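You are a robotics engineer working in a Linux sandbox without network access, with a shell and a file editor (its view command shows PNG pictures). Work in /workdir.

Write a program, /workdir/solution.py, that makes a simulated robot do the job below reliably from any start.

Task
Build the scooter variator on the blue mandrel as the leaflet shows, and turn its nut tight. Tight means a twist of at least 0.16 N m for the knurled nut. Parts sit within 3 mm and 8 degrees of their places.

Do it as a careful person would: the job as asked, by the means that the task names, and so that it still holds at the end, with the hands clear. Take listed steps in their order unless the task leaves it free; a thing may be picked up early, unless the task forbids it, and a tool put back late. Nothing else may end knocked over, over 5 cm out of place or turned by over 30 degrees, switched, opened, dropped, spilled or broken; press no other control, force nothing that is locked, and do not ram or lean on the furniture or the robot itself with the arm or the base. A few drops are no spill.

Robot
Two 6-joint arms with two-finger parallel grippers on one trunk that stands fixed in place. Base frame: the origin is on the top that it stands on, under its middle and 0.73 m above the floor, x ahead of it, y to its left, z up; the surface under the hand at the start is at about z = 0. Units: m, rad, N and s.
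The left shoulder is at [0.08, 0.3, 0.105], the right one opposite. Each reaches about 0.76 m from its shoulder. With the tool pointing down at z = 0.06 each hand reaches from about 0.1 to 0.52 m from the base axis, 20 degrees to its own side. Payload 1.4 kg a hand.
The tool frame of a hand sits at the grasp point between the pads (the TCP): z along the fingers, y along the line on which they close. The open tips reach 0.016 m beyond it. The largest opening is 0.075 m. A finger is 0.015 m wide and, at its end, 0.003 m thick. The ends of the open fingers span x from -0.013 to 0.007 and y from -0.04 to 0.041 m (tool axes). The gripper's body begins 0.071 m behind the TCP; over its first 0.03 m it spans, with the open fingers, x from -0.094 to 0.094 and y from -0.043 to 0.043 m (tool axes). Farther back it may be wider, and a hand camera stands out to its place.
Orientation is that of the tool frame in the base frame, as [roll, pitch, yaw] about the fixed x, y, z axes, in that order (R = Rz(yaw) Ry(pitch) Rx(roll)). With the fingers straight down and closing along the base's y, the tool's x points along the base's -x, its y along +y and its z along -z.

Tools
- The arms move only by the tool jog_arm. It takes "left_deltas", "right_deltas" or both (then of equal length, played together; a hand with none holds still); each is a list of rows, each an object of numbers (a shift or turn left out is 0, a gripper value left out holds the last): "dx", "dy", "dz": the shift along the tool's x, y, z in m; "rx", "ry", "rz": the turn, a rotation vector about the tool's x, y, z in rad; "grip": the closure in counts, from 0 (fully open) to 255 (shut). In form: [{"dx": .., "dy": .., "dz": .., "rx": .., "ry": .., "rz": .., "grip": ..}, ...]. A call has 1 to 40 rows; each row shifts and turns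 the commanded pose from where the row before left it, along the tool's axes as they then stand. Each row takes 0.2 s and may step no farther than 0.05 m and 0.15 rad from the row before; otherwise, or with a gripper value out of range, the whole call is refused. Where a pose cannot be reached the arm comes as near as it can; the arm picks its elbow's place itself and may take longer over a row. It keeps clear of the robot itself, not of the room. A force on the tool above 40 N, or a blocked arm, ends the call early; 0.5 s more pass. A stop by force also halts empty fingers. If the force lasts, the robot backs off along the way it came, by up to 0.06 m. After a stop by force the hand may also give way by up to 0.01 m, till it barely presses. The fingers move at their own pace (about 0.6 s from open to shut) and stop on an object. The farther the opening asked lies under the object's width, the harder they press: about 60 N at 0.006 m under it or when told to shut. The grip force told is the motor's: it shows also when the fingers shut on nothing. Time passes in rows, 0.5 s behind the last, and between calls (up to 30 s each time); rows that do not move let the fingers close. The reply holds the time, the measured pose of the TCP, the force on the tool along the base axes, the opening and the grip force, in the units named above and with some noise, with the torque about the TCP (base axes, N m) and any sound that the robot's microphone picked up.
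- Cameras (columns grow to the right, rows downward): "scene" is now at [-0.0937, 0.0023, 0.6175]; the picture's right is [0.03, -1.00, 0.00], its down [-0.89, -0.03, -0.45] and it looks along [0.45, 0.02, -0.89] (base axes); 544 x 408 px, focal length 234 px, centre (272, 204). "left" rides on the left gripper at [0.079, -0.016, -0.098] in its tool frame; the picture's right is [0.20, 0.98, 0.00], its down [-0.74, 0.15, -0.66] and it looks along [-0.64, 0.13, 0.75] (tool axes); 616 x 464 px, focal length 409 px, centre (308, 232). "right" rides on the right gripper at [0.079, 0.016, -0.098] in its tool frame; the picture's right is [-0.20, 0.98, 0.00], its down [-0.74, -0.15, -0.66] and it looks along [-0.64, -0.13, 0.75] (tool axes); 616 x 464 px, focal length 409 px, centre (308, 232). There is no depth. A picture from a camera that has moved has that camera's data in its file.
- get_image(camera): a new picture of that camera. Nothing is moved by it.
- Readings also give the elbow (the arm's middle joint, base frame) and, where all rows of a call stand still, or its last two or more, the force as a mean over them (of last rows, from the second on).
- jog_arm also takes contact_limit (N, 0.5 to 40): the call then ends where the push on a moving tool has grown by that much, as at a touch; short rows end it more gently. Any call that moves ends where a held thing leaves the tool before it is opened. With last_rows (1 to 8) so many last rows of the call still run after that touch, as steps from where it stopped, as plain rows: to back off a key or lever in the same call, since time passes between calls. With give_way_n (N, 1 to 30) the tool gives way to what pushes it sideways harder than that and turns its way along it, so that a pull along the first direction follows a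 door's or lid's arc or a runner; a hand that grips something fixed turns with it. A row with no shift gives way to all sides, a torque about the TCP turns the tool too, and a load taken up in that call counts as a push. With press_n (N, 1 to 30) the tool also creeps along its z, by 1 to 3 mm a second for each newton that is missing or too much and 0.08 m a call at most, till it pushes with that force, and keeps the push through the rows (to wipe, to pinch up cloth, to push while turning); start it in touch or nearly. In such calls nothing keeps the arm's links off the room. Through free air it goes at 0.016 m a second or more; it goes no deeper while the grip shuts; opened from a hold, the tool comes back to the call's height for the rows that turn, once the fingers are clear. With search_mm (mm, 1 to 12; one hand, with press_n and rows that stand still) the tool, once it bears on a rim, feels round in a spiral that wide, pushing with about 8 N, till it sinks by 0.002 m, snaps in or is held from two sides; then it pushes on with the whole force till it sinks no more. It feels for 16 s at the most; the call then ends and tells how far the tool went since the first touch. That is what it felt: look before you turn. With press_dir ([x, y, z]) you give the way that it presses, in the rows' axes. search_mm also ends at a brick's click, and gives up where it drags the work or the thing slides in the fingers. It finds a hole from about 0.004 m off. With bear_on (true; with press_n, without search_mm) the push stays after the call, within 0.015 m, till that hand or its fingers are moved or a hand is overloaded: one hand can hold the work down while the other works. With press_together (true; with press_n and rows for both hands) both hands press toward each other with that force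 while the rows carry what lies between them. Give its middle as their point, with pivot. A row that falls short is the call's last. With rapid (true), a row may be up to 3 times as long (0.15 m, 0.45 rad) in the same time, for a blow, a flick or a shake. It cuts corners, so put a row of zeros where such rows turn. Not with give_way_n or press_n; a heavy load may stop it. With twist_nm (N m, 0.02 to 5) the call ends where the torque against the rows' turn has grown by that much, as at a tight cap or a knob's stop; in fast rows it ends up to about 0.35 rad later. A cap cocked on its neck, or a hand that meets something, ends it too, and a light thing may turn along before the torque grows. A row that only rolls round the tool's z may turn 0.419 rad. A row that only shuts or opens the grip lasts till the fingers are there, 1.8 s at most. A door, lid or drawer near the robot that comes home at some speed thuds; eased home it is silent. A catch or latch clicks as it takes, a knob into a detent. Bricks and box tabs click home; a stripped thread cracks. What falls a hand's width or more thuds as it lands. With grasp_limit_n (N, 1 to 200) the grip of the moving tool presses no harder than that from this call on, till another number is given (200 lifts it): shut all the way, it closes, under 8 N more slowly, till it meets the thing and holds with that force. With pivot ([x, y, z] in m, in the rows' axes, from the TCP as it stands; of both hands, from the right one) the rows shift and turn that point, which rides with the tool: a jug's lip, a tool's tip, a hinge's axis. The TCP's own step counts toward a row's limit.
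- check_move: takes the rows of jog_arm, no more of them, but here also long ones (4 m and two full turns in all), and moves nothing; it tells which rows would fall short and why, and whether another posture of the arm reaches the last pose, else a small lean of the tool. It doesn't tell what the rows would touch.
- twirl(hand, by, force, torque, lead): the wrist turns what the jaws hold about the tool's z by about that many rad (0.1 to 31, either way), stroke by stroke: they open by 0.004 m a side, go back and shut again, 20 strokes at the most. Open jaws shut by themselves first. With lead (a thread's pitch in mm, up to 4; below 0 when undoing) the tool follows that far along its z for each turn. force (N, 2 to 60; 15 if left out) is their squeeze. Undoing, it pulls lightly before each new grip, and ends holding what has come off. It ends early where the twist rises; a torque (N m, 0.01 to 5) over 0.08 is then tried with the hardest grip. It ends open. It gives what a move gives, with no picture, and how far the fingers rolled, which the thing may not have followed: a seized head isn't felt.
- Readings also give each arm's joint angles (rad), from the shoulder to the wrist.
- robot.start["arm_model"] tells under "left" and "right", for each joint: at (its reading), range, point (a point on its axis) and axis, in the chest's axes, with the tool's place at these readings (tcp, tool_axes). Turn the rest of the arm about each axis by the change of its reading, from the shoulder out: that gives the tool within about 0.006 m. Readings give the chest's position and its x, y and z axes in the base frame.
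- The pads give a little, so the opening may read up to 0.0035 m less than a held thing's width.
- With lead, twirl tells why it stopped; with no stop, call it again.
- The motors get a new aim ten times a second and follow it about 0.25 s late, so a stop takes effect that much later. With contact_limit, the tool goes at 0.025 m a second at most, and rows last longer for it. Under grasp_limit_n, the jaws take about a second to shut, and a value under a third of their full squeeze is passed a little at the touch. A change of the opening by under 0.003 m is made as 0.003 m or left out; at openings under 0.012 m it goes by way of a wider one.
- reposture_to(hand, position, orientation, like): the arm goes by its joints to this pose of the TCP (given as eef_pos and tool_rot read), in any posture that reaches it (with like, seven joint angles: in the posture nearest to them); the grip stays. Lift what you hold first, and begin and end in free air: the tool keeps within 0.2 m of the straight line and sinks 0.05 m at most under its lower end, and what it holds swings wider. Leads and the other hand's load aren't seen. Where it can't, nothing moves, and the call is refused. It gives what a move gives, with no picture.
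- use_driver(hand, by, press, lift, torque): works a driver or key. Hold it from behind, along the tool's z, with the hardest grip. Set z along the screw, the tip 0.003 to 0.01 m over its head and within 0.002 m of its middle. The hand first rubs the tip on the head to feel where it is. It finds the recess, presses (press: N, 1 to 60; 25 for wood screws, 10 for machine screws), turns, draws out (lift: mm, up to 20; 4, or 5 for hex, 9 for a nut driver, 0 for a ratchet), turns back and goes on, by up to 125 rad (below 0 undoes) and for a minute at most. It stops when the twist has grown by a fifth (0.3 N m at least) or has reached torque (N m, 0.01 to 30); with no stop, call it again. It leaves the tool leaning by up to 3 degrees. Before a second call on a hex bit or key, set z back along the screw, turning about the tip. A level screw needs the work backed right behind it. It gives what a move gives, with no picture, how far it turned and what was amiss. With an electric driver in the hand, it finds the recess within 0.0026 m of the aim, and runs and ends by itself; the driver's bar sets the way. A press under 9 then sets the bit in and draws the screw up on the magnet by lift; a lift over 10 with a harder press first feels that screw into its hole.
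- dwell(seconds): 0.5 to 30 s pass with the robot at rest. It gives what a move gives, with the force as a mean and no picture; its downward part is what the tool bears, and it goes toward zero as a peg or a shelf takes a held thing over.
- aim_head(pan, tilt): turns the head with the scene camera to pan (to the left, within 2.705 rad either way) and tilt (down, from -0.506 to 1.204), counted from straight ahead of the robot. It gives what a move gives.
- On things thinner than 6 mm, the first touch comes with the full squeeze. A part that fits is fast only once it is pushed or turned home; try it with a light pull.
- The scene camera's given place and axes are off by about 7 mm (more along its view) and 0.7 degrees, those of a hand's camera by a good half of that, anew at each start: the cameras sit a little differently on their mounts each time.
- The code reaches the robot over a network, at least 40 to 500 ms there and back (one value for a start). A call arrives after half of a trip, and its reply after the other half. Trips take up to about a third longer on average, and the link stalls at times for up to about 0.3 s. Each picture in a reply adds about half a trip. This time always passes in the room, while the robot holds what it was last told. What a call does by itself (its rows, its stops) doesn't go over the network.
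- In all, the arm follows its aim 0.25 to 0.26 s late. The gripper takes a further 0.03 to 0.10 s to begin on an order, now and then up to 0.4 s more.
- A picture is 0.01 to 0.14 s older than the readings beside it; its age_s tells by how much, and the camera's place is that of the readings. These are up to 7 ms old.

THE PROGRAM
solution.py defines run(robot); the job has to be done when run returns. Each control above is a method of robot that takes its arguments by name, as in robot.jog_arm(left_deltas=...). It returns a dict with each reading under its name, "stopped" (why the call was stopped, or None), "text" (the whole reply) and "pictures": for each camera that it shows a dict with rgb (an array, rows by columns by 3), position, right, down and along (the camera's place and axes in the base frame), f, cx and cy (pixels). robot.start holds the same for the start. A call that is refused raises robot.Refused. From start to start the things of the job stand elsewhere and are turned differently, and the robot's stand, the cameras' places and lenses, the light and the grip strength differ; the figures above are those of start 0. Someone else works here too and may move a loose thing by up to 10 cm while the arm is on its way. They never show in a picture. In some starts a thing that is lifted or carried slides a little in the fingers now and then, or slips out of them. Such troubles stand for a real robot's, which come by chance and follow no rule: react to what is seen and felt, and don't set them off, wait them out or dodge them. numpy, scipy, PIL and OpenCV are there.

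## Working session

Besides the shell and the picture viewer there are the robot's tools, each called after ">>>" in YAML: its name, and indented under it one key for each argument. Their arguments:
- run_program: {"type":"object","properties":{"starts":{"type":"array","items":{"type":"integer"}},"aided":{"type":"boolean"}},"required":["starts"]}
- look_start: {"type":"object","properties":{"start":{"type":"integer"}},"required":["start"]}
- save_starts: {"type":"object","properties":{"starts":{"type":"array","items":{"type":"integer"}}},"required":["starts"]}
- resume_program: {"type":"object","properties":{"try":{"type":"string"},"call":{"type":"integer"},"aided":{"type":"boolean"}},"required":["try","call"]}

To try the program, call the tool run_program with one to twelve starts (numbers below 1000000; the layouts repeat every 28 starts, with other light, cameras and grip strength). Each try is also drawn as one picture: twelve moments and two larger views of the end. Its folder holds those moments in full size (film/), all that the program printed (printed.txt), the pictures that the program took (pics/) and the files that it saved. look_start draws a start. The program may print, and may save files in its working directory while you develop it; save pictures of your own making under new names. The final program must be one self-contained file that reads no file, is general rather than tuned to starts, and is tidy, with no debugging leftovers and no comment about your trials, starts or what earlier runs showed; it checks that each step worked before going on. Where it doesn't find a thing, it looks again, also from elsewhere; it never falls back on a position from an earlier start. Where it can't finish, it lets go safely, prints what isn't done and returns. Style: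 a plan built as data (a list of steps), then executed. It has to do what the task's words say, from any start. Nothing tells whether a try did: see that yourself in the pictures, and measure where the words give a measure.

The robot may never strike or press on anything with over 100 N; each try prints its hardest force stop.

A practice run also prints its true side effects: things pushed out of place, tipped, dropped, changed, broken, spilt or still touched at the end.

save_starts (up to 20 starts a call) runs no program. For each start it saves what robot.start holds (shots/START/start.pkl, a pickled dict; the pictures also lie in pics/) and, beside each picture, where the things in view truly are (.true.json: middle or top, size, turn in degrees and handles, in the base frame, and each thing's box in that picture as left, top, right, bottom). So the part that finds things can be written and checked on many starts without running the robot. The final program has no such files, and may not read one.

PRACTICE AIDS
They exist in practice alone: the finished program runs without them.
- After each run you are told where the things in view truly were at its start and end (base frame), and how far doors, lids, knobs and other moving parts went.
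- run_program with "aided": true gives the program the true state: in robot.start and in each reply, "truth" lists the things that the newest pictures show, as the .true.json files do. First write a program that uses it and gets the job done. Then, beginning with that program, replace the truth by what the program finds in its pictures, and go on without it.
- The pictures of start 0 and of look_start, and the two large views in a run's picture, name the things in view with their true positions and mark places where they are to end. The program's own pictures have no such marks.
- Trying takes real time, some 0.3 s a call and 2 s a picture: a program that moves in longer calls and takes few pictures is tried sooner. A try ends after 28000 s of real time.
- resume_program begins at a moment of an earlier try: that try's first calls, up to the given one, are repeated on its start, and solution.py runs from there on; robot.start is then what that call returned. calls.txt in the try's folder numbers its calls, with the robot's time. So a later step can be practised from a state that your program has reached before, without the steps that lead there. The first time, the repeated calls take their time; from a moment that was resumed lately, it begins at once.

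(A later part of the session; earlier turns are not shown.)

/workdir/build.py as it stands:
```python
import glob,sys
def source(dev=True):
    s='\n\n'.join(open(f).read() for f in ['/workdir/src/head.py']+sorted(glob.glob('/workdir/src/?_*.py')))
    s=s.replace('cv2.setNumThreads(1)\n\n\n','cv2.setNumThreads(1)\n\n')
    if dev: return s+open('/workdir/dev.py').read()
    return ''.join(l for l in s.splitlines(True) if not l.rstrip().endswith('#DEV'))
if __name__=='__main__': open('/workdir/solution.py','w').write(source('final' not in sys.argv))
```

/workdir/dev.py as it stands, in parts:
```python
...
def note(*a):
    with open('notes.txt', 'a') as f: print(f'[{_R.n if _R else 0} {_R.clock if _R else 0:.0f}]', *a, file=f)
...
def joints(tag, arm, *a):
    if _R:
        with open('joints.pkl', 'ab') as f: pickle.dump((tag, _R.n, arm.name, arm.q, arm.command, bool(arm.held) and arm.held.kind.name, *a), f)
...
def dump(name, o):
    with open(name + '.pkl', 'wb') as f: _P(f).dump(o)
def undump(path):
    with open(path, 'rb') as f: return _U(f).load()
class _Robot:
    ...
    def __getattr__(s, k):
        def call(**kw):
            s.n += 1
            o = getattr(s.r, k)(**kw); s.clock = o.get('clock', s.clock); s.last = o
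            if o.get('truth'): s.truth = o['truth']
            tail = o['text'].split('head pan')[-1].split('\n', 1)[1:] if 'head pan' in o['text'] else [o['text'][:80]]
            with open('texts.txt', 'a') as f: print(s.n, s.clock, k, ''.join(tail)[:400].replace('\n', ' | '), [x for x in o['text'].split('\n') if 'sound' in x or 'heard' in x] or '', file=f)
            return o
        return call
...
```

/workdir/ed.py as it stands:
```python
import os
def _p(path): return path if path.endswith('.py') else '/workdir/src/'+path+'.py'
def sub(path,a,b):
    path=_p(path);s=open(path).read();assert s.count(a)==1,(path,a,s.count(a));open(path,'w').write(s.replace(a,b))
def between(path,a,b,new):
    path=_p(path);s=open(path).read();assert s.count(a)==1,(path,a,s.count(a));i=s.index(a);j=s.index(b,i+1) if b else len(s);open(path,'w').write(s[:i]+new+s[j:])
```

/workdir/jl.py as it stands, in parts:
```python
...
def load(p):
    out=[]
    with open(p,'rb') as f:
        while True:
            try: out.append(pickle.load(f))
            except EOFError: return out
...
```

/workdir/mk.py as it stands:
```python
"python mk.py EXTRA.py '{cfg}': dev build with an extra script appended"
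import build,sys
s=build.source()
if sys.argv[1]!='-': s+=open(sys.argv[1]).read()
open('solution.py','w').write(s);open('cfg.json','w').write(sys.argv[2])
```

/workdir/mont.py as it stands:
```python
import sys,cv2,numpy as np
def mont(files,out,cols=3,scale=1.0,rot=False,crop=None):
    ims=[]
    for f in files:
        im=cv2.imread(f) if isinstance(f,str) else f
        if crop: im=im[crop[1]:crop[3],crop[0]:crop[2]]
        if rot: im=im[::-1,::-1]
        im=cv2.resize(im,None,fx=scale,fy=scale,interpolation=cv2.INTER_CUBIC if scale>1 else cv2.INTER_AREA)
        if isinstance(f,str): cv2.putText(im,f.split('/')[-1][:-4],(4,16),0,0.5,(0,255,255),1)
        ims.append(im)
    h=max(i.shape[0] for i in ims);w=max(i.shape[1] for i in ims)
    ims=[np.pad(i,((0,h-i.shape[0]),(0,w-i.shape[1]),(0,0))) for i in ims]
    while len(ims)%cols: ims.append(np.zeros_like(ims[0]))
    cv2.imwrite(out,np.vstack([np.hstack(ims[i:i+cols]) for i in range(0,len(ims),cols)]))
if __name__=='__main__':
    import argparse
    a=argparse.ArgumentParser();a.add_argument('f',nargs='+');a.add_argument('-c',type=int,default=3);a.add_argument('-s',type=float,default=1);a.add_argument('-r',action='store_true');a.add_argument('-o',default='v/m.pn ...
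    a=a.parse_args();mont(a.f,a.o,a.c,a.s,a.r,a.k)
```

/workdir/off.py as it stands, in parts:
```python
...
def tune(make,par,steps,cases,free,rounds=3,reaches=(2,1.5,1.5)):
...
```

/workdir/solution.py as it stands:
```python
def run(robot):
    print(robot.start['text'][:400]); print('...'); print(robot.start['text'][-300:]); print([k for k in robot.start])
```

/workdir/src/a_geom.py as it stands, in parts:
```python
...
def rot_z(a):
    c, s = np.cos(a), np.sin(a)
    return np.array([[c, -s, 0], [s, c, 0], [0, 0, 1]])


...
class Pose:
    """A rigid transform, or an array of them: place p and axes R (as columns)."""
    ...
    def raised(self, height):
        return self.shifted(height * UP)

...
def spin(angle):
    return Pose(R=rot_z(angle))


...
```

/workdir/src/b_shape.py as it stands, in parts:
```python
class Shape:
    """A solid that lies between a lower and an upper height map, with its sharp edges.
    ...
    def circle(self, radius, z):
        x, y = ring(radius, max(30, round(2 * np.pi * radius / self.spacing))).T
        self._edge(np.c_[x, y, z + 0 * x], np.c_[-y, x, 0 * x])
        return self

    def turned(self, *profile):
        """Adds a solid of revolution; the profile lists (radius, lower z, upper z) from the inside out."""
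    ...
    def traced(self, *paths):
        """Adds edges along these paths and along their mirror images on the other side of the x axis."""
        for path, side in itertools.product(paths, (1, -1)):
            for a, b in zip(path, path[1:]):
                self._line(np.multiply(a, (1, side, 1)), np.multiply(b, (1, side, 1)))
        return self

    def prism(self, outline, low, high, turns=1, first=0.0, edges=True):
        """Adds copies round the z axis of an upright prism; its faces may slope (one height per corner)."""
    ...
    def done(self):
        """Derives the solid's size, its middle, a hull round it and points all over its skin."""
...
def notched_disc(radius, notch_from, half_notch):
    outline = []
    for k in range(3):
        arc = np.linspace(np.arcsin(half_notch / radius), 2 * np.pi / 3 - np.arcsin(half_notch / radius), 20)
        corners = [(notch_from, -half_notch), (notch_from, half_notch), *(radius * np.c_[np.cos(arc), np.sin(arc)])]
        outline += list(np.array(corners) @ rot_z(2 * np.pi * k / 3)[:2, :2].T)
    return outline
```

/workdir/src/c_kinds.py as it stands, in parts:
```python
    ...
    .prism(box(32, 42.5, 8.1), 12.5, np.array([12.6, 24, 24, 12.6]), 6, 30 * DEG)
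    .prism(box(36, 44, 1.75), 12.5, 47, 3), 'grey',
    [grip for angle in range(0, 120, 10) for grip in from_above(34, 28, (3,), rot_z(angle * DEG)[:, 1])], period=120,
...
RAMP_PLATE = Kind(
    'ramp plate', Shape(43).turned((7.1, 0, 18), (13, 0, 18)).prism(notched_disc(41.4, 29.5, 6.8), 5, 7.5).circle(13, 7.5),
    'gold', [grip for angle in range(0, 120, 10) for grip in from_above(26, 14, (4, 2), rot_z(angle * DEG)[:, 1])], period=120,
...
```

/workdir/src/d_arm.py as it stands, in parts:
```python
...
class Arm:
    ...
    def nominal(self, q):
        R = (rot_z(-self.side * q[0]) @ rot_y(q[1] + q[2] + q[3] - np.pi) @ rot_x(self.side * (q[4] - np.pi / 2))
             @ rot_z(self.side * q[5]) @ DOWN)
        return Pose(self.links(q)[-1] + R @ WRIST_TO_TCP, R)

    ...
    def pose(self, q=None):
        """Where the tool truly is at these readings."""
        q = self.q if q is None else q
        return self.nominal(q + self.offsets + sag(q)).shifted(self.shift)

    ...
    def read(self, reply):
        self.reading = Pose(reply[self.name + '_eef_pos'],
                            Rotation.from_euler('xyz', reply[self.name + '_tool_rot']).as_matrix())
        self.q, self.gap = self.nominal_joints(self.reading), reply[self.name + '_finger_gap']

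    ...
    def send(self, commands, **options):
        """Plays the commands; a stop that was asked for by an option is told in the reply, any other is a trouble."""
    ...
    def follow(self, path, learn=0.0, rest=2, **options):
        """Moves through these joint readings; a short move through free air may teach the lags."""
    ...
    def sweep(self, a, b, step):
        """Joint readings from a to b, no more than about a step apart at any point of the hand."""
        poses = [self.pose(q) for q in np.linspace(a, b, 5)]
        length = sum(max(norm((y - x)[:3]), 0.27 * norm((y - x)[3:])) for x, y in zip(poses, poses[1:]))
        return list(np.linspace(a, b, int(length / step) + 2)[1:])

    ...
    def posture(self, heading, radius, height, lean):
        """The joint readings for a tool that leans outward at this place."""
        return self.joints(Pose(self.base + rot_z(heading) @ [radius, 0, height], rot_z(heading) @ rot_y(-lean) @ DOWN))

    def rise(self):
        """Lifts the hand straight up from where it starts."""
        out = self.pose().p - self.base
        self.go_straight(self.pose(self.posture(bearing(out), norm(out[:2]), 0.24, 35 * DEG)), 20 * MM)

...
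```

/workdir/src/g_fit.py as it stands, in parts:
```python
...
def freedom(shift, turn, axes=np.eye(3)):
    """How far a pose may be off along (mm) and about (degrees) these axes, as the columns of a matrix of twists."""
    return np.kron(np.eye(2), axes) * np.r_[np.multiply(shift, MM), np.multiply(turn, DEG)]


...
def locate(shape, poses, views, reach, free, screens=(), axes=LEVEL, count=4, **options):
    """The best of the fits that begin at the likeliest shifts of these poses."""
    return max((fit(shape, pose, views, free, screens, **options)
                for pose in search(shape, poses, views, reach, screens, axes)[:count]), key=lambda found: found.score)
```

View /workdir/v/m.png

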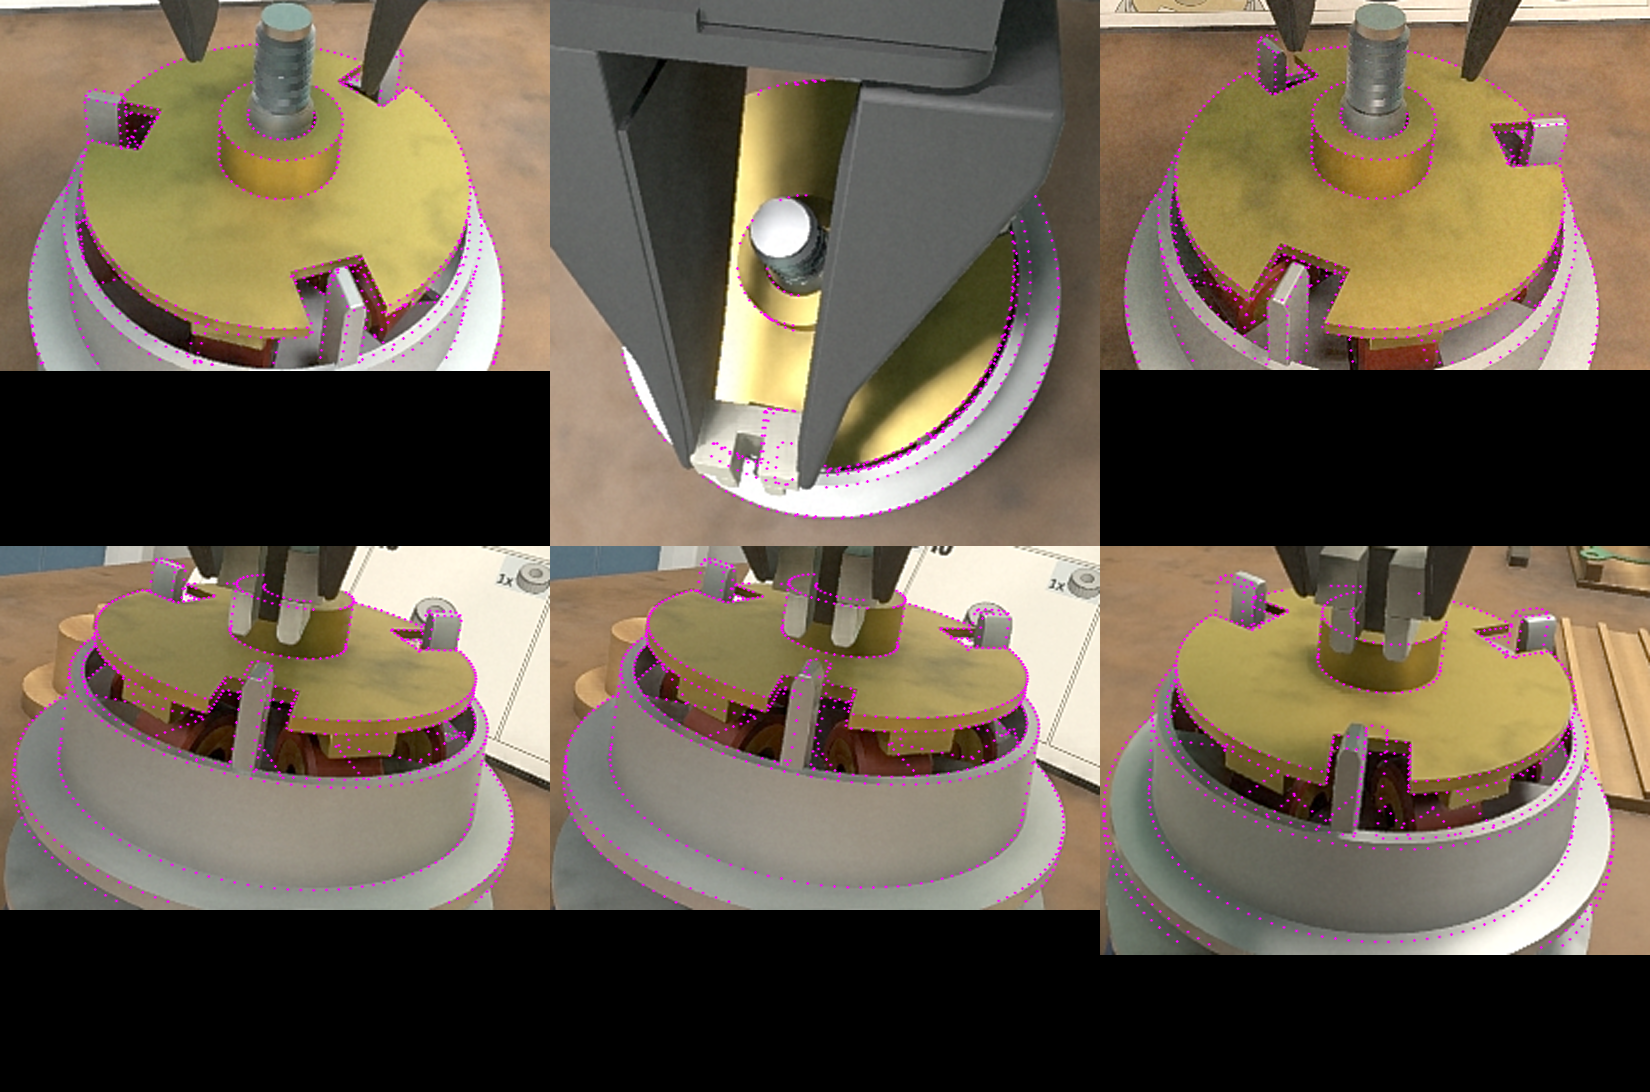

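```bash
cd /workdir; cat > u5.py <<'E'
exec(open('off.py').read())
cases=undump('v/rampcases.pkl')
def make(R=41.4,nf=29.5,hn=6.8,lo=5,hi=7.5,hub=13):
    return Shape(43).turned((7.1, 0, 18), (hub, 0, 18)).prism(notched_disc(R,nf,hn), lo, hi).circle(hub, hi).done()
cs=[c for c in cases if fit(RAMP_PLATE.shape,c[0],c[1],freedom((1,1,1),(1,1,1)),c[2]).score>.52]; print(len(cs))
# dense lines at notches
par=tune(make,dict(R=41.4,nf=29.5,hn=6.8,lo=5,hi=7.5,hub=13),dict(nf=.4,hn=.3,R=.2,lo=.3,hi=.3),cs,freedom((1,1,1),(1,1,2)),2)
def post(x0=36,x1=44,w=1.75,top=47,c=1.5,wt=.8):
    s=Shape(50).prism(box(x0,x1,w),30,top-c,3,edges=False); s.spacing=.7
    s.traced([(x0,w,41),(x0,w,top-c),(x0,wt,top),(x0,0,top)],[(x1,w,31),(x1,w,top-c),(x1,wt,top),(x1,0,top)],[(x0,wt,top),(x1,wt,top)])
    P,T=s.points,s.tangents
    s.points=np.concatenate([P@rot_z(a*DEG).T for a in (0,120,240)]);s.tangents=np.concatenate([T@rot_z(a*DEG).T for a in (0,120,240)])
    return s.done()
pc=[]
for c in cs:
    p=c[0]@Pose([0,0,-.033]); scr=[(RAMP_PLATE.shape,c[0]),c[2][0]]
    f=locate(post(),[p@spin(t*DEG) for t in range(-4,5)],c[1],.6*MM,freedom((.01,.01,.01),(0,0,3)),scr); print(round(f.score,2),f.count,end='; ')
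    pc.append([f.pose,c[1],scr])
tune(post,dict(x0=36,x1=44,w=1.75,top=47,c=1.5,wt=.8),dict(x0=.4,x1=.4,w=.2,top=.4,c=.5,wt=.3),pc,freedom((.01,.01,.01),(0,0,2)))
E
timeout 550 python u5.py
```

```text
21
0.593 {'R': 41.6, 'nf': 29.5, 'hn': 7.1, 'lo': 5, 'hi': 7.5, 'hub': 13}
0.596 {'R': 41.6, 'nf': 29.7, 'hn': 7.1, 'lo': 5, 'hi': 7.5, 'hub': 13}
0.43 179; 0.28 43; 0.31 41; 0.14 38; 0.31 17; 0.13 6; 0.46 215; 0.36 160; 0.46 209; 0.45 210; 0.43 210; 0.42 199; 0.4 210; 0.43 212; 0.31 204; 0.39 219; 0.4 196; 0.36 156; 0.35 159; 0.34 162; 0.39 160; 0.443 {'x0': 36, 'x1': 44, 'w': 1.95, 'top': 46.6, 'c': 1.0, 'wt': 1.4}
0.463 {'x0': 36.0, 'x1': 43.8, 'w': 1.95, 'top': 46.8, 'c': 1.5, 'wt': 1.25}
0.466 {'x0': 36.1, 'x1': 43.9, 'w': 1.95, 'top': 46.9, 'c': 1.5, 'wt': 1.25}
```

```bash
cd /workdir; cat > e5.py <<'E'
from ed import *
sub('c_kinds','box(36, 44, 1.75), 12.5, 47, 3)','box(36, 44, 1.9), 12.5, 46.5, 3)')
sub('c_kinds','notched_disc(41.4, 29.5, 6.8)','notched_disc(41.6, 29.6, 7.05)')
E
python e5.py; cat jl.py; python jl.py 014_start13 534 550 | cut -c1-220
```

```text
import pickle,sys,numpy as np
np.set_printoptions(precision=1,suppress=True,linewidth=230,formatter={'float':lambda x:f'{x:6.1f}'})
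def load(p):
    out=[]
    with open(p,'rb') as f:
        while True:
            try: out.append(pickle.load(f))
            except EOFError: return out
if __name__=='__main__':
    R=load(f'runs/{sys.argv[1]}/joints.pkl');a,b=int(sys.argv[2]),int(sys.argv[3])
    for r in R:
        if not a<=r[1]<=b: continue
        if r[0]=='look': print(r[1],'look  drift',(r[6]-r[3])*1e3); continue
        tag,n,arm,q,cmd,held,before,path,commands,ways,learn,carried=r
        print(n,tag[:6],'need',(path[-1]-before[0])*1e3,'miss',(q-path[-1])*1e3,'cmd-q',(cmd-q)*1e3,'w',''.join('-0+'[int(w)+1] for w in ways),len(path))
534 settle need [  -1.9   -5.3   22.0  -15.8   -0.3   -3.4] miss [   2.9    4.1   -6.2    5.2   -1.0    0.6] cmd-q [   6.8  -28.2   28.3  -32.9   18.9   17.5] w +-+-++ 3
538 travel need [-162.6  579.9 -356.5   -0.5 -342.6 -1287.7] miss [   6.1   -0.5   -9.0  -15.4    0.9    7.8] cmd-q [ -12.8   16.1   -6.8  -17.0  -18.3  -17.5] w -+-0-- 12
539 settle need [  -6.1    0.5    9.0   15.4   -0.9   -7.8] miss [   5.3    0.5   -1.9    0.8    0.1    5.3] cmd-q [   3.2   15.1   26.5  -30.6   18.2   12.6] w +++-++ 3
540 settle need [  -5.3    0.0    0.0    0.0   -0.1   -5.3] miss [   4.7    0.6   -1.3   -4.1   -1.5    3.6] cmd-q [   1.7   14.5   27.8  -26.5   19.8   12.2] w +000++ 3
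541 settle need [  -4.7   -1.1    3.2    3.3    1.5   -3.6] miss [   1.9   -0.8    8.2   -7.1    1.7   -1.1] cmd-q [   2.6   16.1   17.1  -23.0   17.2   15.5] w +++-++ 3
542 settle need [   0.0    0.8   -8.2    7.1    0.0    0.0] miss [   0.9   -1.0   10.7   -1.9    2.8    1.1] cmd-q [   1.7   16.7   11.3  -25.4   14.3   14.4] w 0++-00 3
543 settle need [   0.0    1.0  -10.7    1.9    0.0    0.0] miss [   0.8   -0.1   18.6   -8.2    1.3   -0.1] cmd-q [   0.9   16.2   -0.9  -18.3   13.0   14.4] w 0++-00 3
544 settle need [   0.0    0.1  -18.6    8.2    0.0    0.0] miss [  -0.7   -2.9    6.2   -5.9   -2.0    0.9] cmd-q [   1.6   19.0    6.8  -17.3   15.1   13.6] w 0++-00 3
546 go_str need [   0.5   32.2   67.9  -88.8  -12.2    2.1] miss [   1.0  -12.8   -2.7    3.4    4.0    0.7] cmd-q [   0.2   30.1   13.2  -24.3  -21.5   14.2] w 0++--+ 4
547 settle need [   0.0   12.8    2.7   -3.4    0.0    0.0] miss [  -0.2  -10.7   -1.9    3.9   -1.1    0.5] cmd-q [   0.4   27.9   12.4  -24.7  -20.3   13.7] w 0++-00 3
548 settle need [   0.0   10.7    1.9   -3.9    0.0    0.0] miss [  -0.2   -8.3   -7.2    4.0   -1.2    0.8] cmd-q [   0.6   27.7   18.0  -25.7  -19.1   12.9] w 0++-00 3
```

```bash
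cd /workdir; cat > x3.py <<'E'


def run(robot):
    global _R
    _R = _Robot(robot)
    arm = Arm(_R, 'left'); arm.rise(); out = []; rng = np.random.default_rng(1)
    for r, h, lean in ((0.25, 0.2, 15), (0.4, 0.19, 30), (0.56, 0.19, 50)):
        q0 = arm.posture(55 * DEG, r, h, lean * DEG)
        arm.follow(arm.sweep(arm.q, q0, 0.034), rest=3)
        d = q0 - arm.joints(arm.pose(q0).raised(.006)); ways = np.where(abs(d) > 1e-3, np.sign(d), 1)
        fw, bw = USUAL_LAG[(ways > 0).astype(int), range(6)].copy(), USUAL_LAG[(ways < 0).astype(int), range(6)].copy()
        g = np.interp(q0[1], (-.5, 0, .6, .9), (.5, .9, 1.3, 1.9)); fw[1] *= g; bw[1] *= g
        for rep in range(5):
            for name in 'ABCDEG':
                q = q0 + rng.uniform(-.003, .003, 6)
                b = dict(A=.01, B=.01, C=.02, D=.01, E=.03, G=.02)[name]
                back = q - ways * b
                cmds = [back + bw] * 2
                if name == 'A': cmds += [q + fw]
                if name == 'B': cmds += list(np.linspace(back + bw, q + fw, 4)[1:])
                if name in 'CE': cmds += list(np.linspace(back + fw, q + fw, 3))
                if name == 'D': cmds += list(np.linspace(back + fw, q + fw, 5))
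                if name == 'G': cmds += [q + fw - ways * b * s for s in (.8, .4, .15, .04, 0)]
                arm.send(cmds + cmds[-1:] * 2)
                out.append((r, name, q0, ways, arm.q.copy(), arm.command.copy()))
        for k in range(10):
            arm.send([arm.command + ways * .002] * 2); out.append((r, 'F', q0, ways, arm.q.copy(), arm.command.copy()))
        p = arm.nominal(arm.command)
        reply = _R.reposture_to(hand='left', position=p.p.tolist(), orientation=Rotation.from_matrix(p.R).as_euler('xyz').tolist())
        note(reply['text'][:300]); arm.read(reply); out.append((r, 'R', q0, ways, arm.q.copy(), arm.command.copy()))
        for k in range(3):
            arm.send([arm.command + ways * .004] * 2); out.append((r, 'F', q0, ways, arm.q.copy(), arm.command.copy()))
    pickle.dump(out, open('land.pkl', 'wb'))
E
python - <<'E'
import re
s=open('dev.py').read()
s=s.replace("''.join(tail)[:400].replace('\\n', ' | '),","o['text'].split('clock')[0][:300].replace('\\n', ' | ') if 'clock' in o['text'] else '', '||', ''.join(tail)[:400].replace('\\n', ' | '),")
open('dev.py','w').write(s)
E
python mk.py x3.py '{}'; grep -n "split('clock')" solution.py | cut -c1-80
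```

```text
2280:            with open('texts.txt', 'a') as f: print(s.n, s.clock, k, o['tex
```

>>> run_program:
  starts: [13,17]

```text
start 13: the program ran to its end; ended at 236 s after 136 calls; force stops 0; side effects: none; picture: runs/016_start13/film.png
truly, at the start (base frame, m): blue mandrel middle [0.339, 0.133, 0.065], turned -86.0 degrees; finned fixed pulley middle [0.364, 0.316, 0.036], turned -81.0 degrees; brass shim middle [0.186, 0.183, 0.017], turned -115.0 degrees; steel boss middle [0.102, 0.129, 0.017], turned 68.0 degrees; sliding pulley middle [0.198, 0.375, 0.024], turned -35.0 degrees; orange roller middle [0.371, -0.009, 0.01], turned 70.0 degrees; orange roller middle [0.316, -0.098, 0.01], turned -140.0 degrees; orange roller middle [0.155, 0.012, 0.01], turned -145.0 degrees; orange roller middle [0.497, -0.102, 0.01], turned 25.0 degrees; orange roller middle [0.19, 0.127, 0.01], turned -104.0 degrees; orange roller middle [0.21, 0.079, 0.01], turned -51.0 degrees; gold ramp plate middle [0.463, 0.113, 0.009], turned 176.0 degrees; white slide middle [0.127, -0.092, 0.009], turned -1.0 degrees; white slide middle [0.362, -0.058, 0.009], turned 180.0 degrees; white slide middle [0.405, -0.084, 0.009], turned -56.0 degrees; dark spacer middle [0.416, -0.039, 0.005], turned -54.0 degrees
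truly, at the end (base frame, m): blue mandrel middle [0.339, 0.133, 0.065], turned -86.0 degrees; finned fixed pulley middle [0.364, 0.316, 0.036], turned -81.0 degrees; brass shim middle [0.186, 0.183, 0.017], turned -115.0 degrees; steel boss middle [0.102, 0.129, 0.017], turned 68.0 degrees; sliding pulley middle [0.198, 0.375, 0.024], turned -35.0 degrees; orange roller middle [0.371, -0.009, 0.01], turned 70.0 degrees; orange roller middle [0.316, -0.098, 0.01], turned -140.0 degrees; orange roller middle [0.155, 0.012, 0.01], turned -145.0 degrees; orange roller middle [0.497, -0.102, 0.01], turned 25.0 degrees; orange roller middle [0.19, 0.127, 0.01], turned -104.0 degrees; orange roller middle [0.21, 0.079, 0.01], turned -51.0 degrees; gold ramp plate middle [0.463, 0.113, 0.009], turned 176.0 degrees; white slide middle [0.127, -0.092, 0.009], turned -1.0 degrees; white slide middle [0.362, -0.058, 0.009], turned 180.0 degrees; white slide middle [0.405, -0.084, 0.009], turned -56.0 degrees; dark spacer middle [0.416, -0.039, 0.005], turned -54.0 degrees

start 17: the program ran to its end; ended at 261 s after 136 calls; force stops 0; side effects: none; picture: runs/016_start17/film.png
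truly, at the start (base frame, m): blue mandrel middle [0.352, 0.129, 0.065], turned -101.0 degrees; finned fixed pulley middle [0.43, 0.287, 0.036], turned -101.0 degrees; brass shim middle [0.24, 0.216, 0.017], turned -99.0 degrees; steel boss middle [0.447, 0.073, 0.017], turned 157.0 degrees; sliding pulley middle [0.166, 0.389, 0.024], turned 91.0 degrees; orange roller middle [0.213, 0.087, 0.01], turned 112.0 degrees; orange roller middle [0.421, -0.12, 0.01], turned 83.0 degrees; orange roller middle [0.511, -0.16, 0.01], turned -101.0 degrees; orange roller middle [0.311, -0.008, 0.01], turned 99.0 degrees; orange roller middle [0.325, 0.322, 0.01], turned -107.0 degrees; orange roller middle [0.38, -0.142, 0.01], turned 20.0 degrees; gold ramp plate middle [0.404, -0.015, 0.009], turned -85.0 degrees; white slide middle [0.302, -0.21, 0.009], turned 7.0 degrees; white slide middle [0.49, 0.134, 0.009], turned -130.0 degrees; white slide middle [0.443, 0.128, 0.009], turned -51.0 degrees; dark spacer middle [0.165, 0.205, 0.005], turned 89.0 degrees
truly, at the end (base frame, m): blue mandrel middle [0.352, 0.129, 0.065], turned -101.0 degrees; finned fixed pulley middle [0.43, 0.287, 0.036], turned -101.0 degrees; brass shim middle [0.24, 0.216, 0.017], turned -99.0 degrees; steel boss middle [0.447, 0.073, 0.017], turned 157.0 degrees; sliding pulley middle [0.166, 0.389, 0.024], turned 91.0 degrees; orange roller middle [0.213, 0.087, 0.01], turned 112.0 degrees; orange roller middle [0.421, -0.12, 0.01], turned 83.0 degrees; orange roller middle [0.511, -0.16, 0.01], turned -101.0 degrees; orange roller middle [0.311, -0.008, 0.01], turned 99.0 degrees; orange roller middle [0.325, 0.322, 0.01], turned -107.0 degrees; orange roller middle [0.38, -0.142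, 0.01], turned 20.0 degrees; gold ramp plate middle [0.404, -0.015, 0.009], turned -85.0 degrees; white slide middle [0.302, -0.21, 0.009], turned 7.0 degrees; white slide middle [0.49, 0.134, 0.009], turned -130.0 degrees; white slide middle [0.443, 0.128, 0.009], turned -51.0 degrees; dark spacer middle [0.165, 0.205, 0.005], turned 89.0 degrees
```

```bash
cd /workdir; cat > u6.py <<'E'
import pickle,numpy as np,sys
np.set_printoptions(formatter={'float':lambda x:f'{x:5.1f}'},linewidth=200)
for k in (13,17):
    o=pickle.load(open(f'runs/016_start{k}/land.pkl','rb'))
    for r in (.25,.4,.56):
        x=[e for e in o if e[0]==r]; print(k,r,x[0][2],x[0][3])
        for n in 'ABCDEG':
            l=np.array([(e[5]-e[4])*1e3 for e in x if e[1]==n]); print('  ',n,l.mean(0),'sd',l.std(0))
        if r!=.4:
          F=[e for e in x if e[1] in 'FR']
          for j in (0,1,2,3): print('   F lag J',j+1,np.array([(e[5]-e[4])[j]*1e3 for e in F]))
E
python u6.py; cat runs/016_start13/notes.txt | head -8 | cut -c1-300; sed -n 40,47p runs/016_start13/texts.txt | cut -c1-250
```

```text
13 0.25 [ -1.0  -0.1   1.6   1.4   1.6   0.0] [  1.0  -1.0   1.0  -1.0   1.0   1.0]
   A [ 10.9 -18.7  16.3 -22.0  20.1  17.5] sd [  3.6   5.3   4.7   2.5   1.9   2.7]
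   B [  9.8 -21.2  19.7 -25.6  18.4  17.0] sd [  2.0   2.7   3.3   2.4   1.5   1.2]
   C [ 11.5 -19.1  19.3 -24.2  19.0  19.0] sd [  3.5   3.2   4.0   4.3   1.9   3.5]
   D [  9.9 -19.3  18.1 -23.3  18.0  17.6] sd [  1.4   3.3   2.9   2.8   2.2   1.7]
   E [ 11.1 -18.9  17.8 -23.7  18.1  18.2] sd [  2.8   0.8   1.4   1.2   1.2   2.1]
   G [ 13.5 -20.7  20.4 -26.1  20.7  20.1] sd [  1.8   2.6   4.9   3.3   0.6   2.5]
   F lag J 1 [ 15.5  17.2  14.4  13.3  15.3  17.1  16.0  17.8  18.9  16.5  14.7  14.2  10.7  12.7]
   F lag J 2 [-24.7 -26.8 -23.3 -24.6 -26.6 -28.2 -16.5 -16.7 -18.7 -20.9 -17.9 -21.3 -23.2 -25.9]
   F lag J 3 [ 25.2  26.9  23.7  22.3  24.3  25.5  19.6  16.7  18.3  19.1  14.3  18.3  21.3  20.2]
   F lag J 4 [-25.3 -26.8 -26.3 -25.4 -27.4 -29.1 -23.0 -21.9 -23.5 -23.1 -20.4 -25.0 -24.5 -25.8]
13 0.4 [ -1.0   0.2   1.4   1.0   1.6   0.0] [  1.0  -1.0   1.0  -1.0   1.0   1.0]
   A [  9.3 -25.6  11.7 -20.2  16.0  15.7] sd [  1.7   1.6   2.3   1.2   2.7   1.9]
   B [  9.7 -25.3  11.1 -20.0  17.4  14.8] sd [  1.2   2.7   4.1   3.2   0.8   1.8]
   C [  9.3 -25.7  13.2 -20.5  17.5  14.4] sd [  1.3   3.0   4.2   3.3   1.7   1.3]
   D [  7.3 -27.2  13.8 -20.9  15.1  13.2] sd [  2.5   2.5   4.3   2.7   2.6   1.2]
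   E [  8.6 -25.4  14.6 -21.3  17.3  17.0] sd [  1.0   1.5   2.5   1.4   1.2   1.7]
   G [  9.5 -24.5  10.4 -17.9  16.3  14.8] sd [  1.9   2.4   6.0   4.3   3.4   1.1]
13 0.56 [ -1.0   0.5   1.1   0.6   1.6   0.0] [  1.0  -1.0   1.0  -1.0   1.0   1.0]
   A [  6.7 -34.7  14.3 -23.4  16.2  13.1] sd [  1.1   2.1   3.4   4.6   2.4   1.7]
   B [  7.0 -32.5  13.6 -21.8  17.4  13.5] sd [  0.9   1.5   4.4   4.7   1.9   2.3]
   C [  8.1 -35.2  16.2 -26.3  18.8  14.3] sd [  1.6   1.2   3.2   0.8   2.8   1.9]
   D [  5.5 -34.8  15.9 -24.2  17.1  14.0] sd [  3.0   2.2   5.2   4.4   1.5   1.9]
   E [  5.5 -32.6  16.0 -25.7  15.6  15.4] sd [  1.3   2.2   3.4   3.6   1.2   2.4]
   G [  8.1 -35.7  16.4 -27.5  17.2  14.6] sd [  1.0   2.4   5.1   5.9   1.3   2.0]
   F lag J 1 [  7.9   7.6   7.4   5.5   7.3   9.1   7.7   9.8   5.0   6.8   6.5   6.9   8.5   7.4]
   F lag J 2 [-33.3 -35.3 -35.4 -28.7 -31.0 -32.3 -35.8 -37.6 -37.3 -39.1 -39.1 -36.5 -38.9 -37.7]
   F lag J 3 [  9.7  13.4  15.2   2.5   5.0   6.3  11.8  13.9  12.1  14.6  14.9  21.2  22.4  19.5]
   F lag J 4 [-21.7 -25.3 -27.0 -16.1 -18.3 -20.3 -24.3 -26.5 -25.1 -27.8 -28.2 -27.2 -30.0 -28.4]
17 0.25 [ -1.0  -0.1   1.6   1.4   1.6   0.0] [  1.0  -1.0   1.0  -1.0   1.0   1.0]
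   A [ 13.3 -22.3  20.5 -26.9  19.6  15.0] sd [  1.2   1.4   1.9   1.7   2.2   2.3]
   B [ 13.8 -23.8  21.1 -26.3  21.3  18.1] sd [  2.6   2.7   3.8   2.0   2.5   3.9]
   C [ 13.1 -21.6  16.1 -24.5  17.7  15.9] sd [  2.2   3.0   4.3   2.8   1.4   2.0]
   D [ 13.7 -22.9  19.9 -25.0  20.4  20.1] sd [  2.1   2.1   2.5   1.5   2.2   2.6]
   E [ 14.1 -23.6  19.3 -25.4  18.8  17.8] sd [  1.2   2.1   3.8   2.2   0.9   2.8]
   G [ 14.8 -22.3  18.1 -24.9  19.1  18.9] sd [  3.2   1.2   1.1   2.2   1.7   1.9]
   F lag J 1 [ 20.3  20.7  19.1  21.1  22.9  13.0  15.6  17.4  19.3  17.8   8.4  12.7  13.1   7.9]
   F lag J 2 [-25.0 -26.5 -25.4 -27.4 -28.9 -20.8 -22.5 -24.1 -23.8 -24.3 -21.6 -25.4 -21.9 -17.0]
   F lag J 3 [ 20.0  21.2  21.6  23.6  24.8  14.5  16.7  18.4  19.5  21.1  15.9  19.7  13.9   7.8]
   F lag J 4 [-23.8 -25.4 -24.0 -26.0 -27.7 -18.7 -21.2 -23.2 -24.6 -24.8 -22.5 -26.5 -24.5 -19.7]
17 0.4 [ -1.0   0.2   1.4   1.0   1.6   0.0] [  1.0  -1.0   1.0  -1.0   1.0   1.0]
   A [  9.8 -27.9  15.2 -25.4  18.8  13.6] sd [  1.7   2.5   3.0   3.7   1.3   2.4]
   B [  8.4 -25.7  11.5 -22.1  14.5  12.7] sd [  1.6   2.7   5.7   3.6   2.7   1.8]
   C [  9.5 -28.6  11.2 -23.2  14.9  11.9] sd [  1.9   2.4   1.9   3.2   2.7   0.9]
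   D [  7.8 -28.1  14.4 -24.1  13.8  13.1] sd [  2.1   1.9   2.3   1.0   2.4   2.2]
   E [  8.0 -28.6  12.3 -24.8  15.0  11.0] sd [  1.6   3.8   4.9   4.2   3.6   1.3]
   G [  9.5 -30.0  13.2 -23.8  14.2  13.1] sd [  1.6   1.2   3.5   2.8   2.4   1.8]
17 0.56 [ -1.0   0.5   1.1   0.6   1.6   0.0] [  1.0  -1.0   1.0  -1.0   1.0   1.0]
   A [  7.6 -32.9  11.4 -25.1  13.0   9.3] sd [  2.2   3.6   7.3   4.8   2.4   1.1]
   B [  6.4 -32.3  11.3 -23.8  13.7  11.1] sd [  0.7   3.6   6.5   3.3   2.6   2.1]
   C [  7.2 -35.3  12.5 -25.9  13.6  10.5] sd [  1.4   2.8   4.1   2.2   2.4   3.3]
   D [  6.1 -33.0   6.3 -21.0  13.6   9.7] sd [  1.8   1.2   1.8   1.1   2.7   2.8]
   E [  6.0 -34.7  10.0 -23.9  14.7  10.5] sd [  1.3   2.5   2.3   1.9   1.1   0.4]
   G [  8.7 -36.5  15.7 -27.0  14.0  11.3] sd [  0.8   2.7   6.1   3.4   1.9   2.1]
   F lag J 1 [  9.0   9.6   8.5   7.7   6.3   4.9   6.8   7.4   8.1   7.6   7.7   8.1  11.1  10.5]
   F lag J 2 [-34.7 -36.6 -35.3 -38.2 -34.2 -35.7 -37.4 -37.1 -31.2 -33.1 -33.2 -35.5 -37.7 -42.2]
   F lag J 3 [ 12.2  14.4   9.3  13.3   9.2  10.9  12.8  10.0   7.5   9.5   9.5  11.7  13.3  19.6]
   F lag J 4 [-25.7 -28.0 -24.2 -28.3 -21.3 -23.5 -25.7 -23.2 -23.6 -25.7 -25.6 -27.6 -22.0 -27.9]
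[43 78] clock: 77.9
left_eef_pos: [0.2042, 0.5054, 0.2027]
left_tool_rot: [3.128, 0.297, -2.18]
left_contact_force: [1.1, 6.5, 6.0]
left_ft_torque: [-0.18, 0.04, -0.14]
left_finger_gap: 0.0751
left_grasp_force: 0.1
left_joint angles: [-0.948, -0.14, 0.0, 1.632, 1.353, 1.588, 0.012]
40 75.1 jog_arm  ||  
41 76.1 jog_arm  ||  
42 77.1 jog_arm  ||  
43 77.9 reposture_to  ||  
44 78.8 jog_arm  ||  
45 79.8 jog_arm  ||  
46 80.8 jog_arm  ||  
47 83.0 jog_arm  ||  
```

```bash
cd /workdir; cat > u7.py <<'E'
import numpy as np,glob
from jl import load
from scipy.optimize import least_squares
np.set_printoptions(formatter={'float':lambda x:f'{x:6.1f}'},linewidth=200)
D=[]
for k,lim in ((0,9999),(2,430),(5,9999),(9,9999),(13,9999),(17,9999),(22,9999),(27,850)):
    for r in load(f'runs/014_start{k}/joints.pkl'):
        if r[0]=='look' or r[1]>lim: continue
        tag,n,arm,q,cmd,held,before,path,commands,ways,learn,carried=r
        if arm!='left' or tag not in('settle','travel','go_straight'): continue
        if tag=='go_straight' and learn==0: continue
        big=(abs(path[-1]-before[0])>.012)|(tag=='settle')
        D.append((k,tag,q,cmd-carried-q,ways*big,bool(held),n))
K=np.array([d[0] for d in D]);T=np.array([d[1] for d in D]);Q=np.array([d[2] for d in D]);L=np.array([d[3] for d in D])*1e3;W=np.array([d[4] for d in D])
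S=np.sin(np.cumsum(Q[:,1:4],-1)-[0,.24,0]); F=np.c_[np.ones(len(Q)),S]
ks=sorted(set(K))
for j in range(6):
  for w in (-1,1):
    m=W[:,j]==w
    if m.sum()<20: continue
    O=np.array([K[m]==k for k in ks],float).T; X=np.c_[F[m],T[m]=='travel',T[m]=='go_straight']
    f=least_squares(lambda p:np.r_[X@p[:6]+O@p[6:]-L[m,j],p[6:]*1.,p[1:6]*.3],np.zeros(6+len(ks)),loss='soft_l1',f_scale=3)
    res=X@f.x[:6]+O@f.x[6:]-L[m,j]; mad=lambda r:1.48*np.median(abs(r-np.median(r)))
    print('J',j+1,w,m.sum(),'coef',f.x[:4],'trav,str',f.x[4:6],'starts',f.x[6:],'mad %.1f -> %.1f'%(mad(L[m,j]),mad(res)),[ (t[:3],round(mad(res[T[m]==t]),1)) for t in ('settle','travel','go_straight') if (T[m]==t).sum()>5])
E
python u7.py | sed 's/np.float64//g'
```

```text
J 1 -1 376 coef [   0.6    1.7   -8.6    0.4] trav,str [  -0.0    0.0] starts [   1.7    3.8   -4.9    3.0   -2.3   -3.8    3.8   -1.8] mad 5.7 -> 3.7 [('tra', (3.7))]
J 1 1 1076 coef [  18.6    0.8  -12.3    1.4] trav,str [  -0.3   -6.6] starts [   1.1    2.4   -3.0    0.0   -0.3   -5.0    1.3    1.0] mad 4.5 -> 3.5 [('set', (3.6)), ('tra', (3.5))]
J 2 -1 575 coef [   0.6  -19.3  -20.3   -1.4] trav,str [  -3.8   -2.9] starts [   1.2   -1.8    1.5   -0.2    2.7   -4.0   -0.4    0.0] mad 9.4 -> 5.5 [('set', (7.2)), ('tra', (4.6)), ('go_', (4.8))]
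J 2 1 1248 coef [  13.1   12.4    4.4   -1.2] trav,str [  -0.9   -0.5] starts [   1.1    0.6    0.6    1.9   -1.0   -3.3    2.5   -5.7] mad 7.2 -> 5.4 [('set', (5.7)), ('tra', (5.0)), ('go_', (2.7))]
J 3 -1 495 coef [  -8.2    2.2  -11.4   -1.8] trav,str [   1.1   -1.1] starts [ -11.4   -1.5    2.4   -1.8    0.8    6.7   -2.0    2.9] mad 7.9 -> 6.8 [('tra', (7.0)), ('go_', (5.9))]
J 3 1 1356 coef [  -2.2    1.0   17.4    3.1] trav,str [   1.6   -0.2] starts [  -3.7   -2.4    0.7   -0.4   -0.2   10.3   -1.5    5.1] mad 8.2 -> 7.2 [('set', (8.0)), ('tra', (5.6)), ('go_', (4.7))]
J 4 -1 1393 coef [ -18.9    1.6   -6.3   -5.5] trav,str [   2.0   -0.2] starts [   7.6    8.3   -1.5    0.6    0.7   -6.9   -3.0   -0.7] mad 7.1 -> 5.8 [('set', (6.4)), ('tra', (4.4)), ('go_', (5.1))]
J 4 1 434 coef [  23.1   -0.5   -4.8    7.2] trav,str [  -0.5    0.5] starts [   9.2   -1.3   -3.2    2.7   -2.7   -1.6    1.6    0.5] mad 6.1 -> 5.3 [('tra', (5.4)), ('go_', (5.1))]
J 5 -1 372 coef [ -16.7    0.6   -2.2    0.9] trav,str [   2.0    2.0] starts [  -0.8   -1.1   -0.6   -1.9   -1.2    0.4    3.4    4.3] mad 4.0 -> 3.3 [('set', (4.5)), ('tra', (3.3))]
J 5 1 1055 coef [   9.4    1.2    8.0    0.1] trav,str [  -0.8    0.0] starts [   0.9   -2.0   -0.7    2.5    0.4   -4.4    0.1    1.8] mad 3.9 -> 3.2 [('set', (3.3)), ('tra', (2.9))]
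J 6 -1 348 coef [ -14.0   -0.5    0.2   -1.5] trav,str [   0.1   -0.1] starts [  -0.1    2.2   -0.4    0.1   -2.4   -0.6    1.8   -0.5] mad 4.1 -> 4.1 [('tra', (4.1))]
J 6 1 1104 coef [  24.6    1.9  -11.3    1.1] trav,str [   0.5   -0.0] starts [   0.9    2.6   -5.5    2.0    1.1   -9.2   -0.4    0.4] mad 6.6 -> 4.4 [('set', (4.1)), ('tra', (4.8))]
```

```bash
cd /workdir; python mont.py runs/014_start22/ov/{0734,0794,0856}_stack.jpg runs/014_start17/ov/{1034,1048}_stack.jpg runs/014_start2/ov/{0621,0664,0763}_stack.jpg -c 4; grep -E "^\[(67[6-9]|6[89][0-9]|7[0-3][0-9]) " runs/014_start22/notes.txt | grep -v truth | cut -c1-130 | head -50
```

```text
[676 988] hold slide 0.34 229 [ 0.2 -0.  -0.2 -0.   0.2 -0.2]
[676 988] stack  0.42 1158 [ 0.6 -0.4 -1.   0.   0.9 -0.2]
[676 988]   yaw sliding pulley 0.54 [-0.1]
[676 988]   yaw ramp plate 0.56 [0.1]
[676 988] aim [-0.3 -0.2  0.5] 0.4
[677 990] sink 10 [ 1.1  0.6  1.1 -2.6  2.2  1.6] [-0.8, -1.5, 4.3]
[678 992] sink 3 [ 0.5 -0.6  7.3 -0.2 -3.   1.2] [3.5, -1.7, 11.0]
[680 994] sink 3 [-1.4  1.4  7.  -1.7 -4.4 -0.8] [-2.1, 3.4, 5.3]
[682 997] sink 3 [ 0.  -1.6  7.4 -5.7 -5.9 -1.7] [3.3, -1.0, 10.3]
[684 1000] sink 3 [ 1.4 -0.8  7.3 -5.8 -5.8 -0.7] [3.9, -1.0, 11.3]
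[686 1003] sink 3 [ 0.4 -2.   7.3 -3.6 -6.6 -2.8] [3.2, -1.1, 10.0]
[688 1006] sink 3 [ 0.5 -1.8  7.3 -4.5 -4.3 -3.7] [3.4, -1.8, 11.3]
[690 1010] sink 3 [  0.1  -2.9   7.4 -10.6  -2.3  -6.7] [1.9, 0.0, 7.8]
[691 1010] hold slide 0.33 212 [-0.5  0.1  0.6 -0.  -0.1  0.6]
[698 1019] hold slide 0.36 223 [ 0.3 -0.  -0.4  0.1  0.1 -0.9]
[698 1019] stack  0.19 1201 [ 4.  -2.9 -2.5 -0.   1.5 -0.2]
[698 1019] TROUBLE the mandrel is not seen
[703 1028] hold slide 0.3 231 [ 0.4  0.  -0.5 -0.4 -0.1 -0.3]
[705 1031] put down [-1.4  1.   2.5 -1.8  6.2  4.6]
[708 1034] part slide 0.53 284 [ 4.6 -0.5  1.9  0.3  0.1 -0.3]
[719 1049] stack  0.45 1393 [-0.9  0.4 -1.2 -0.1  0.5 -0.1]
[719 1049]   yaw sliding pulley 0.47 [0.]
[719 1049]   yaw ramp plate 0.51 [0.1]
[719 1049] stack  0.25 1165 [-0.2  1.2  0.6 -0.1 -0.4  0.5]
[719 1049] stack  0.23 1291 [-1.  -0.1 -1.4 -0.1  0.4  0.7]
[719 1049] plan slide 92 0.38 0.0015 [-0.1  0.1  2.2  0.6  1.6  0. ] [ 0.7  0.2  1.6  1.   1.5 -0. ]
[725 1065] part slide 0.51 283 [-0.1 -0.3 -0.3  0.1  0.2  0.4]
[726 1067] at grip [ 0.3 -0.7 -0.3 -1.   4.6 -0.3]
[726 1067] at grip [ 0.3 -0.7 -0.3 -1.   4.6 -0.3]
[727 1068] gap 17.8 18.5
[729 1070] hold slide 0.29 207 [-0.  -0.2 -0.1 -1.7 -2.5 -0.5]
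[734 1077] hold slide 0.32 212 [ 0.3 -0.2 -0.2 -1.8 -0.9 -2.4]
[734 1077] stack  0.1 1316 [ 7.6 -3.9 -1.9 -0.4  0.1 -9.6]
[734 1077] TROUBLE the mandrel is not seen
```

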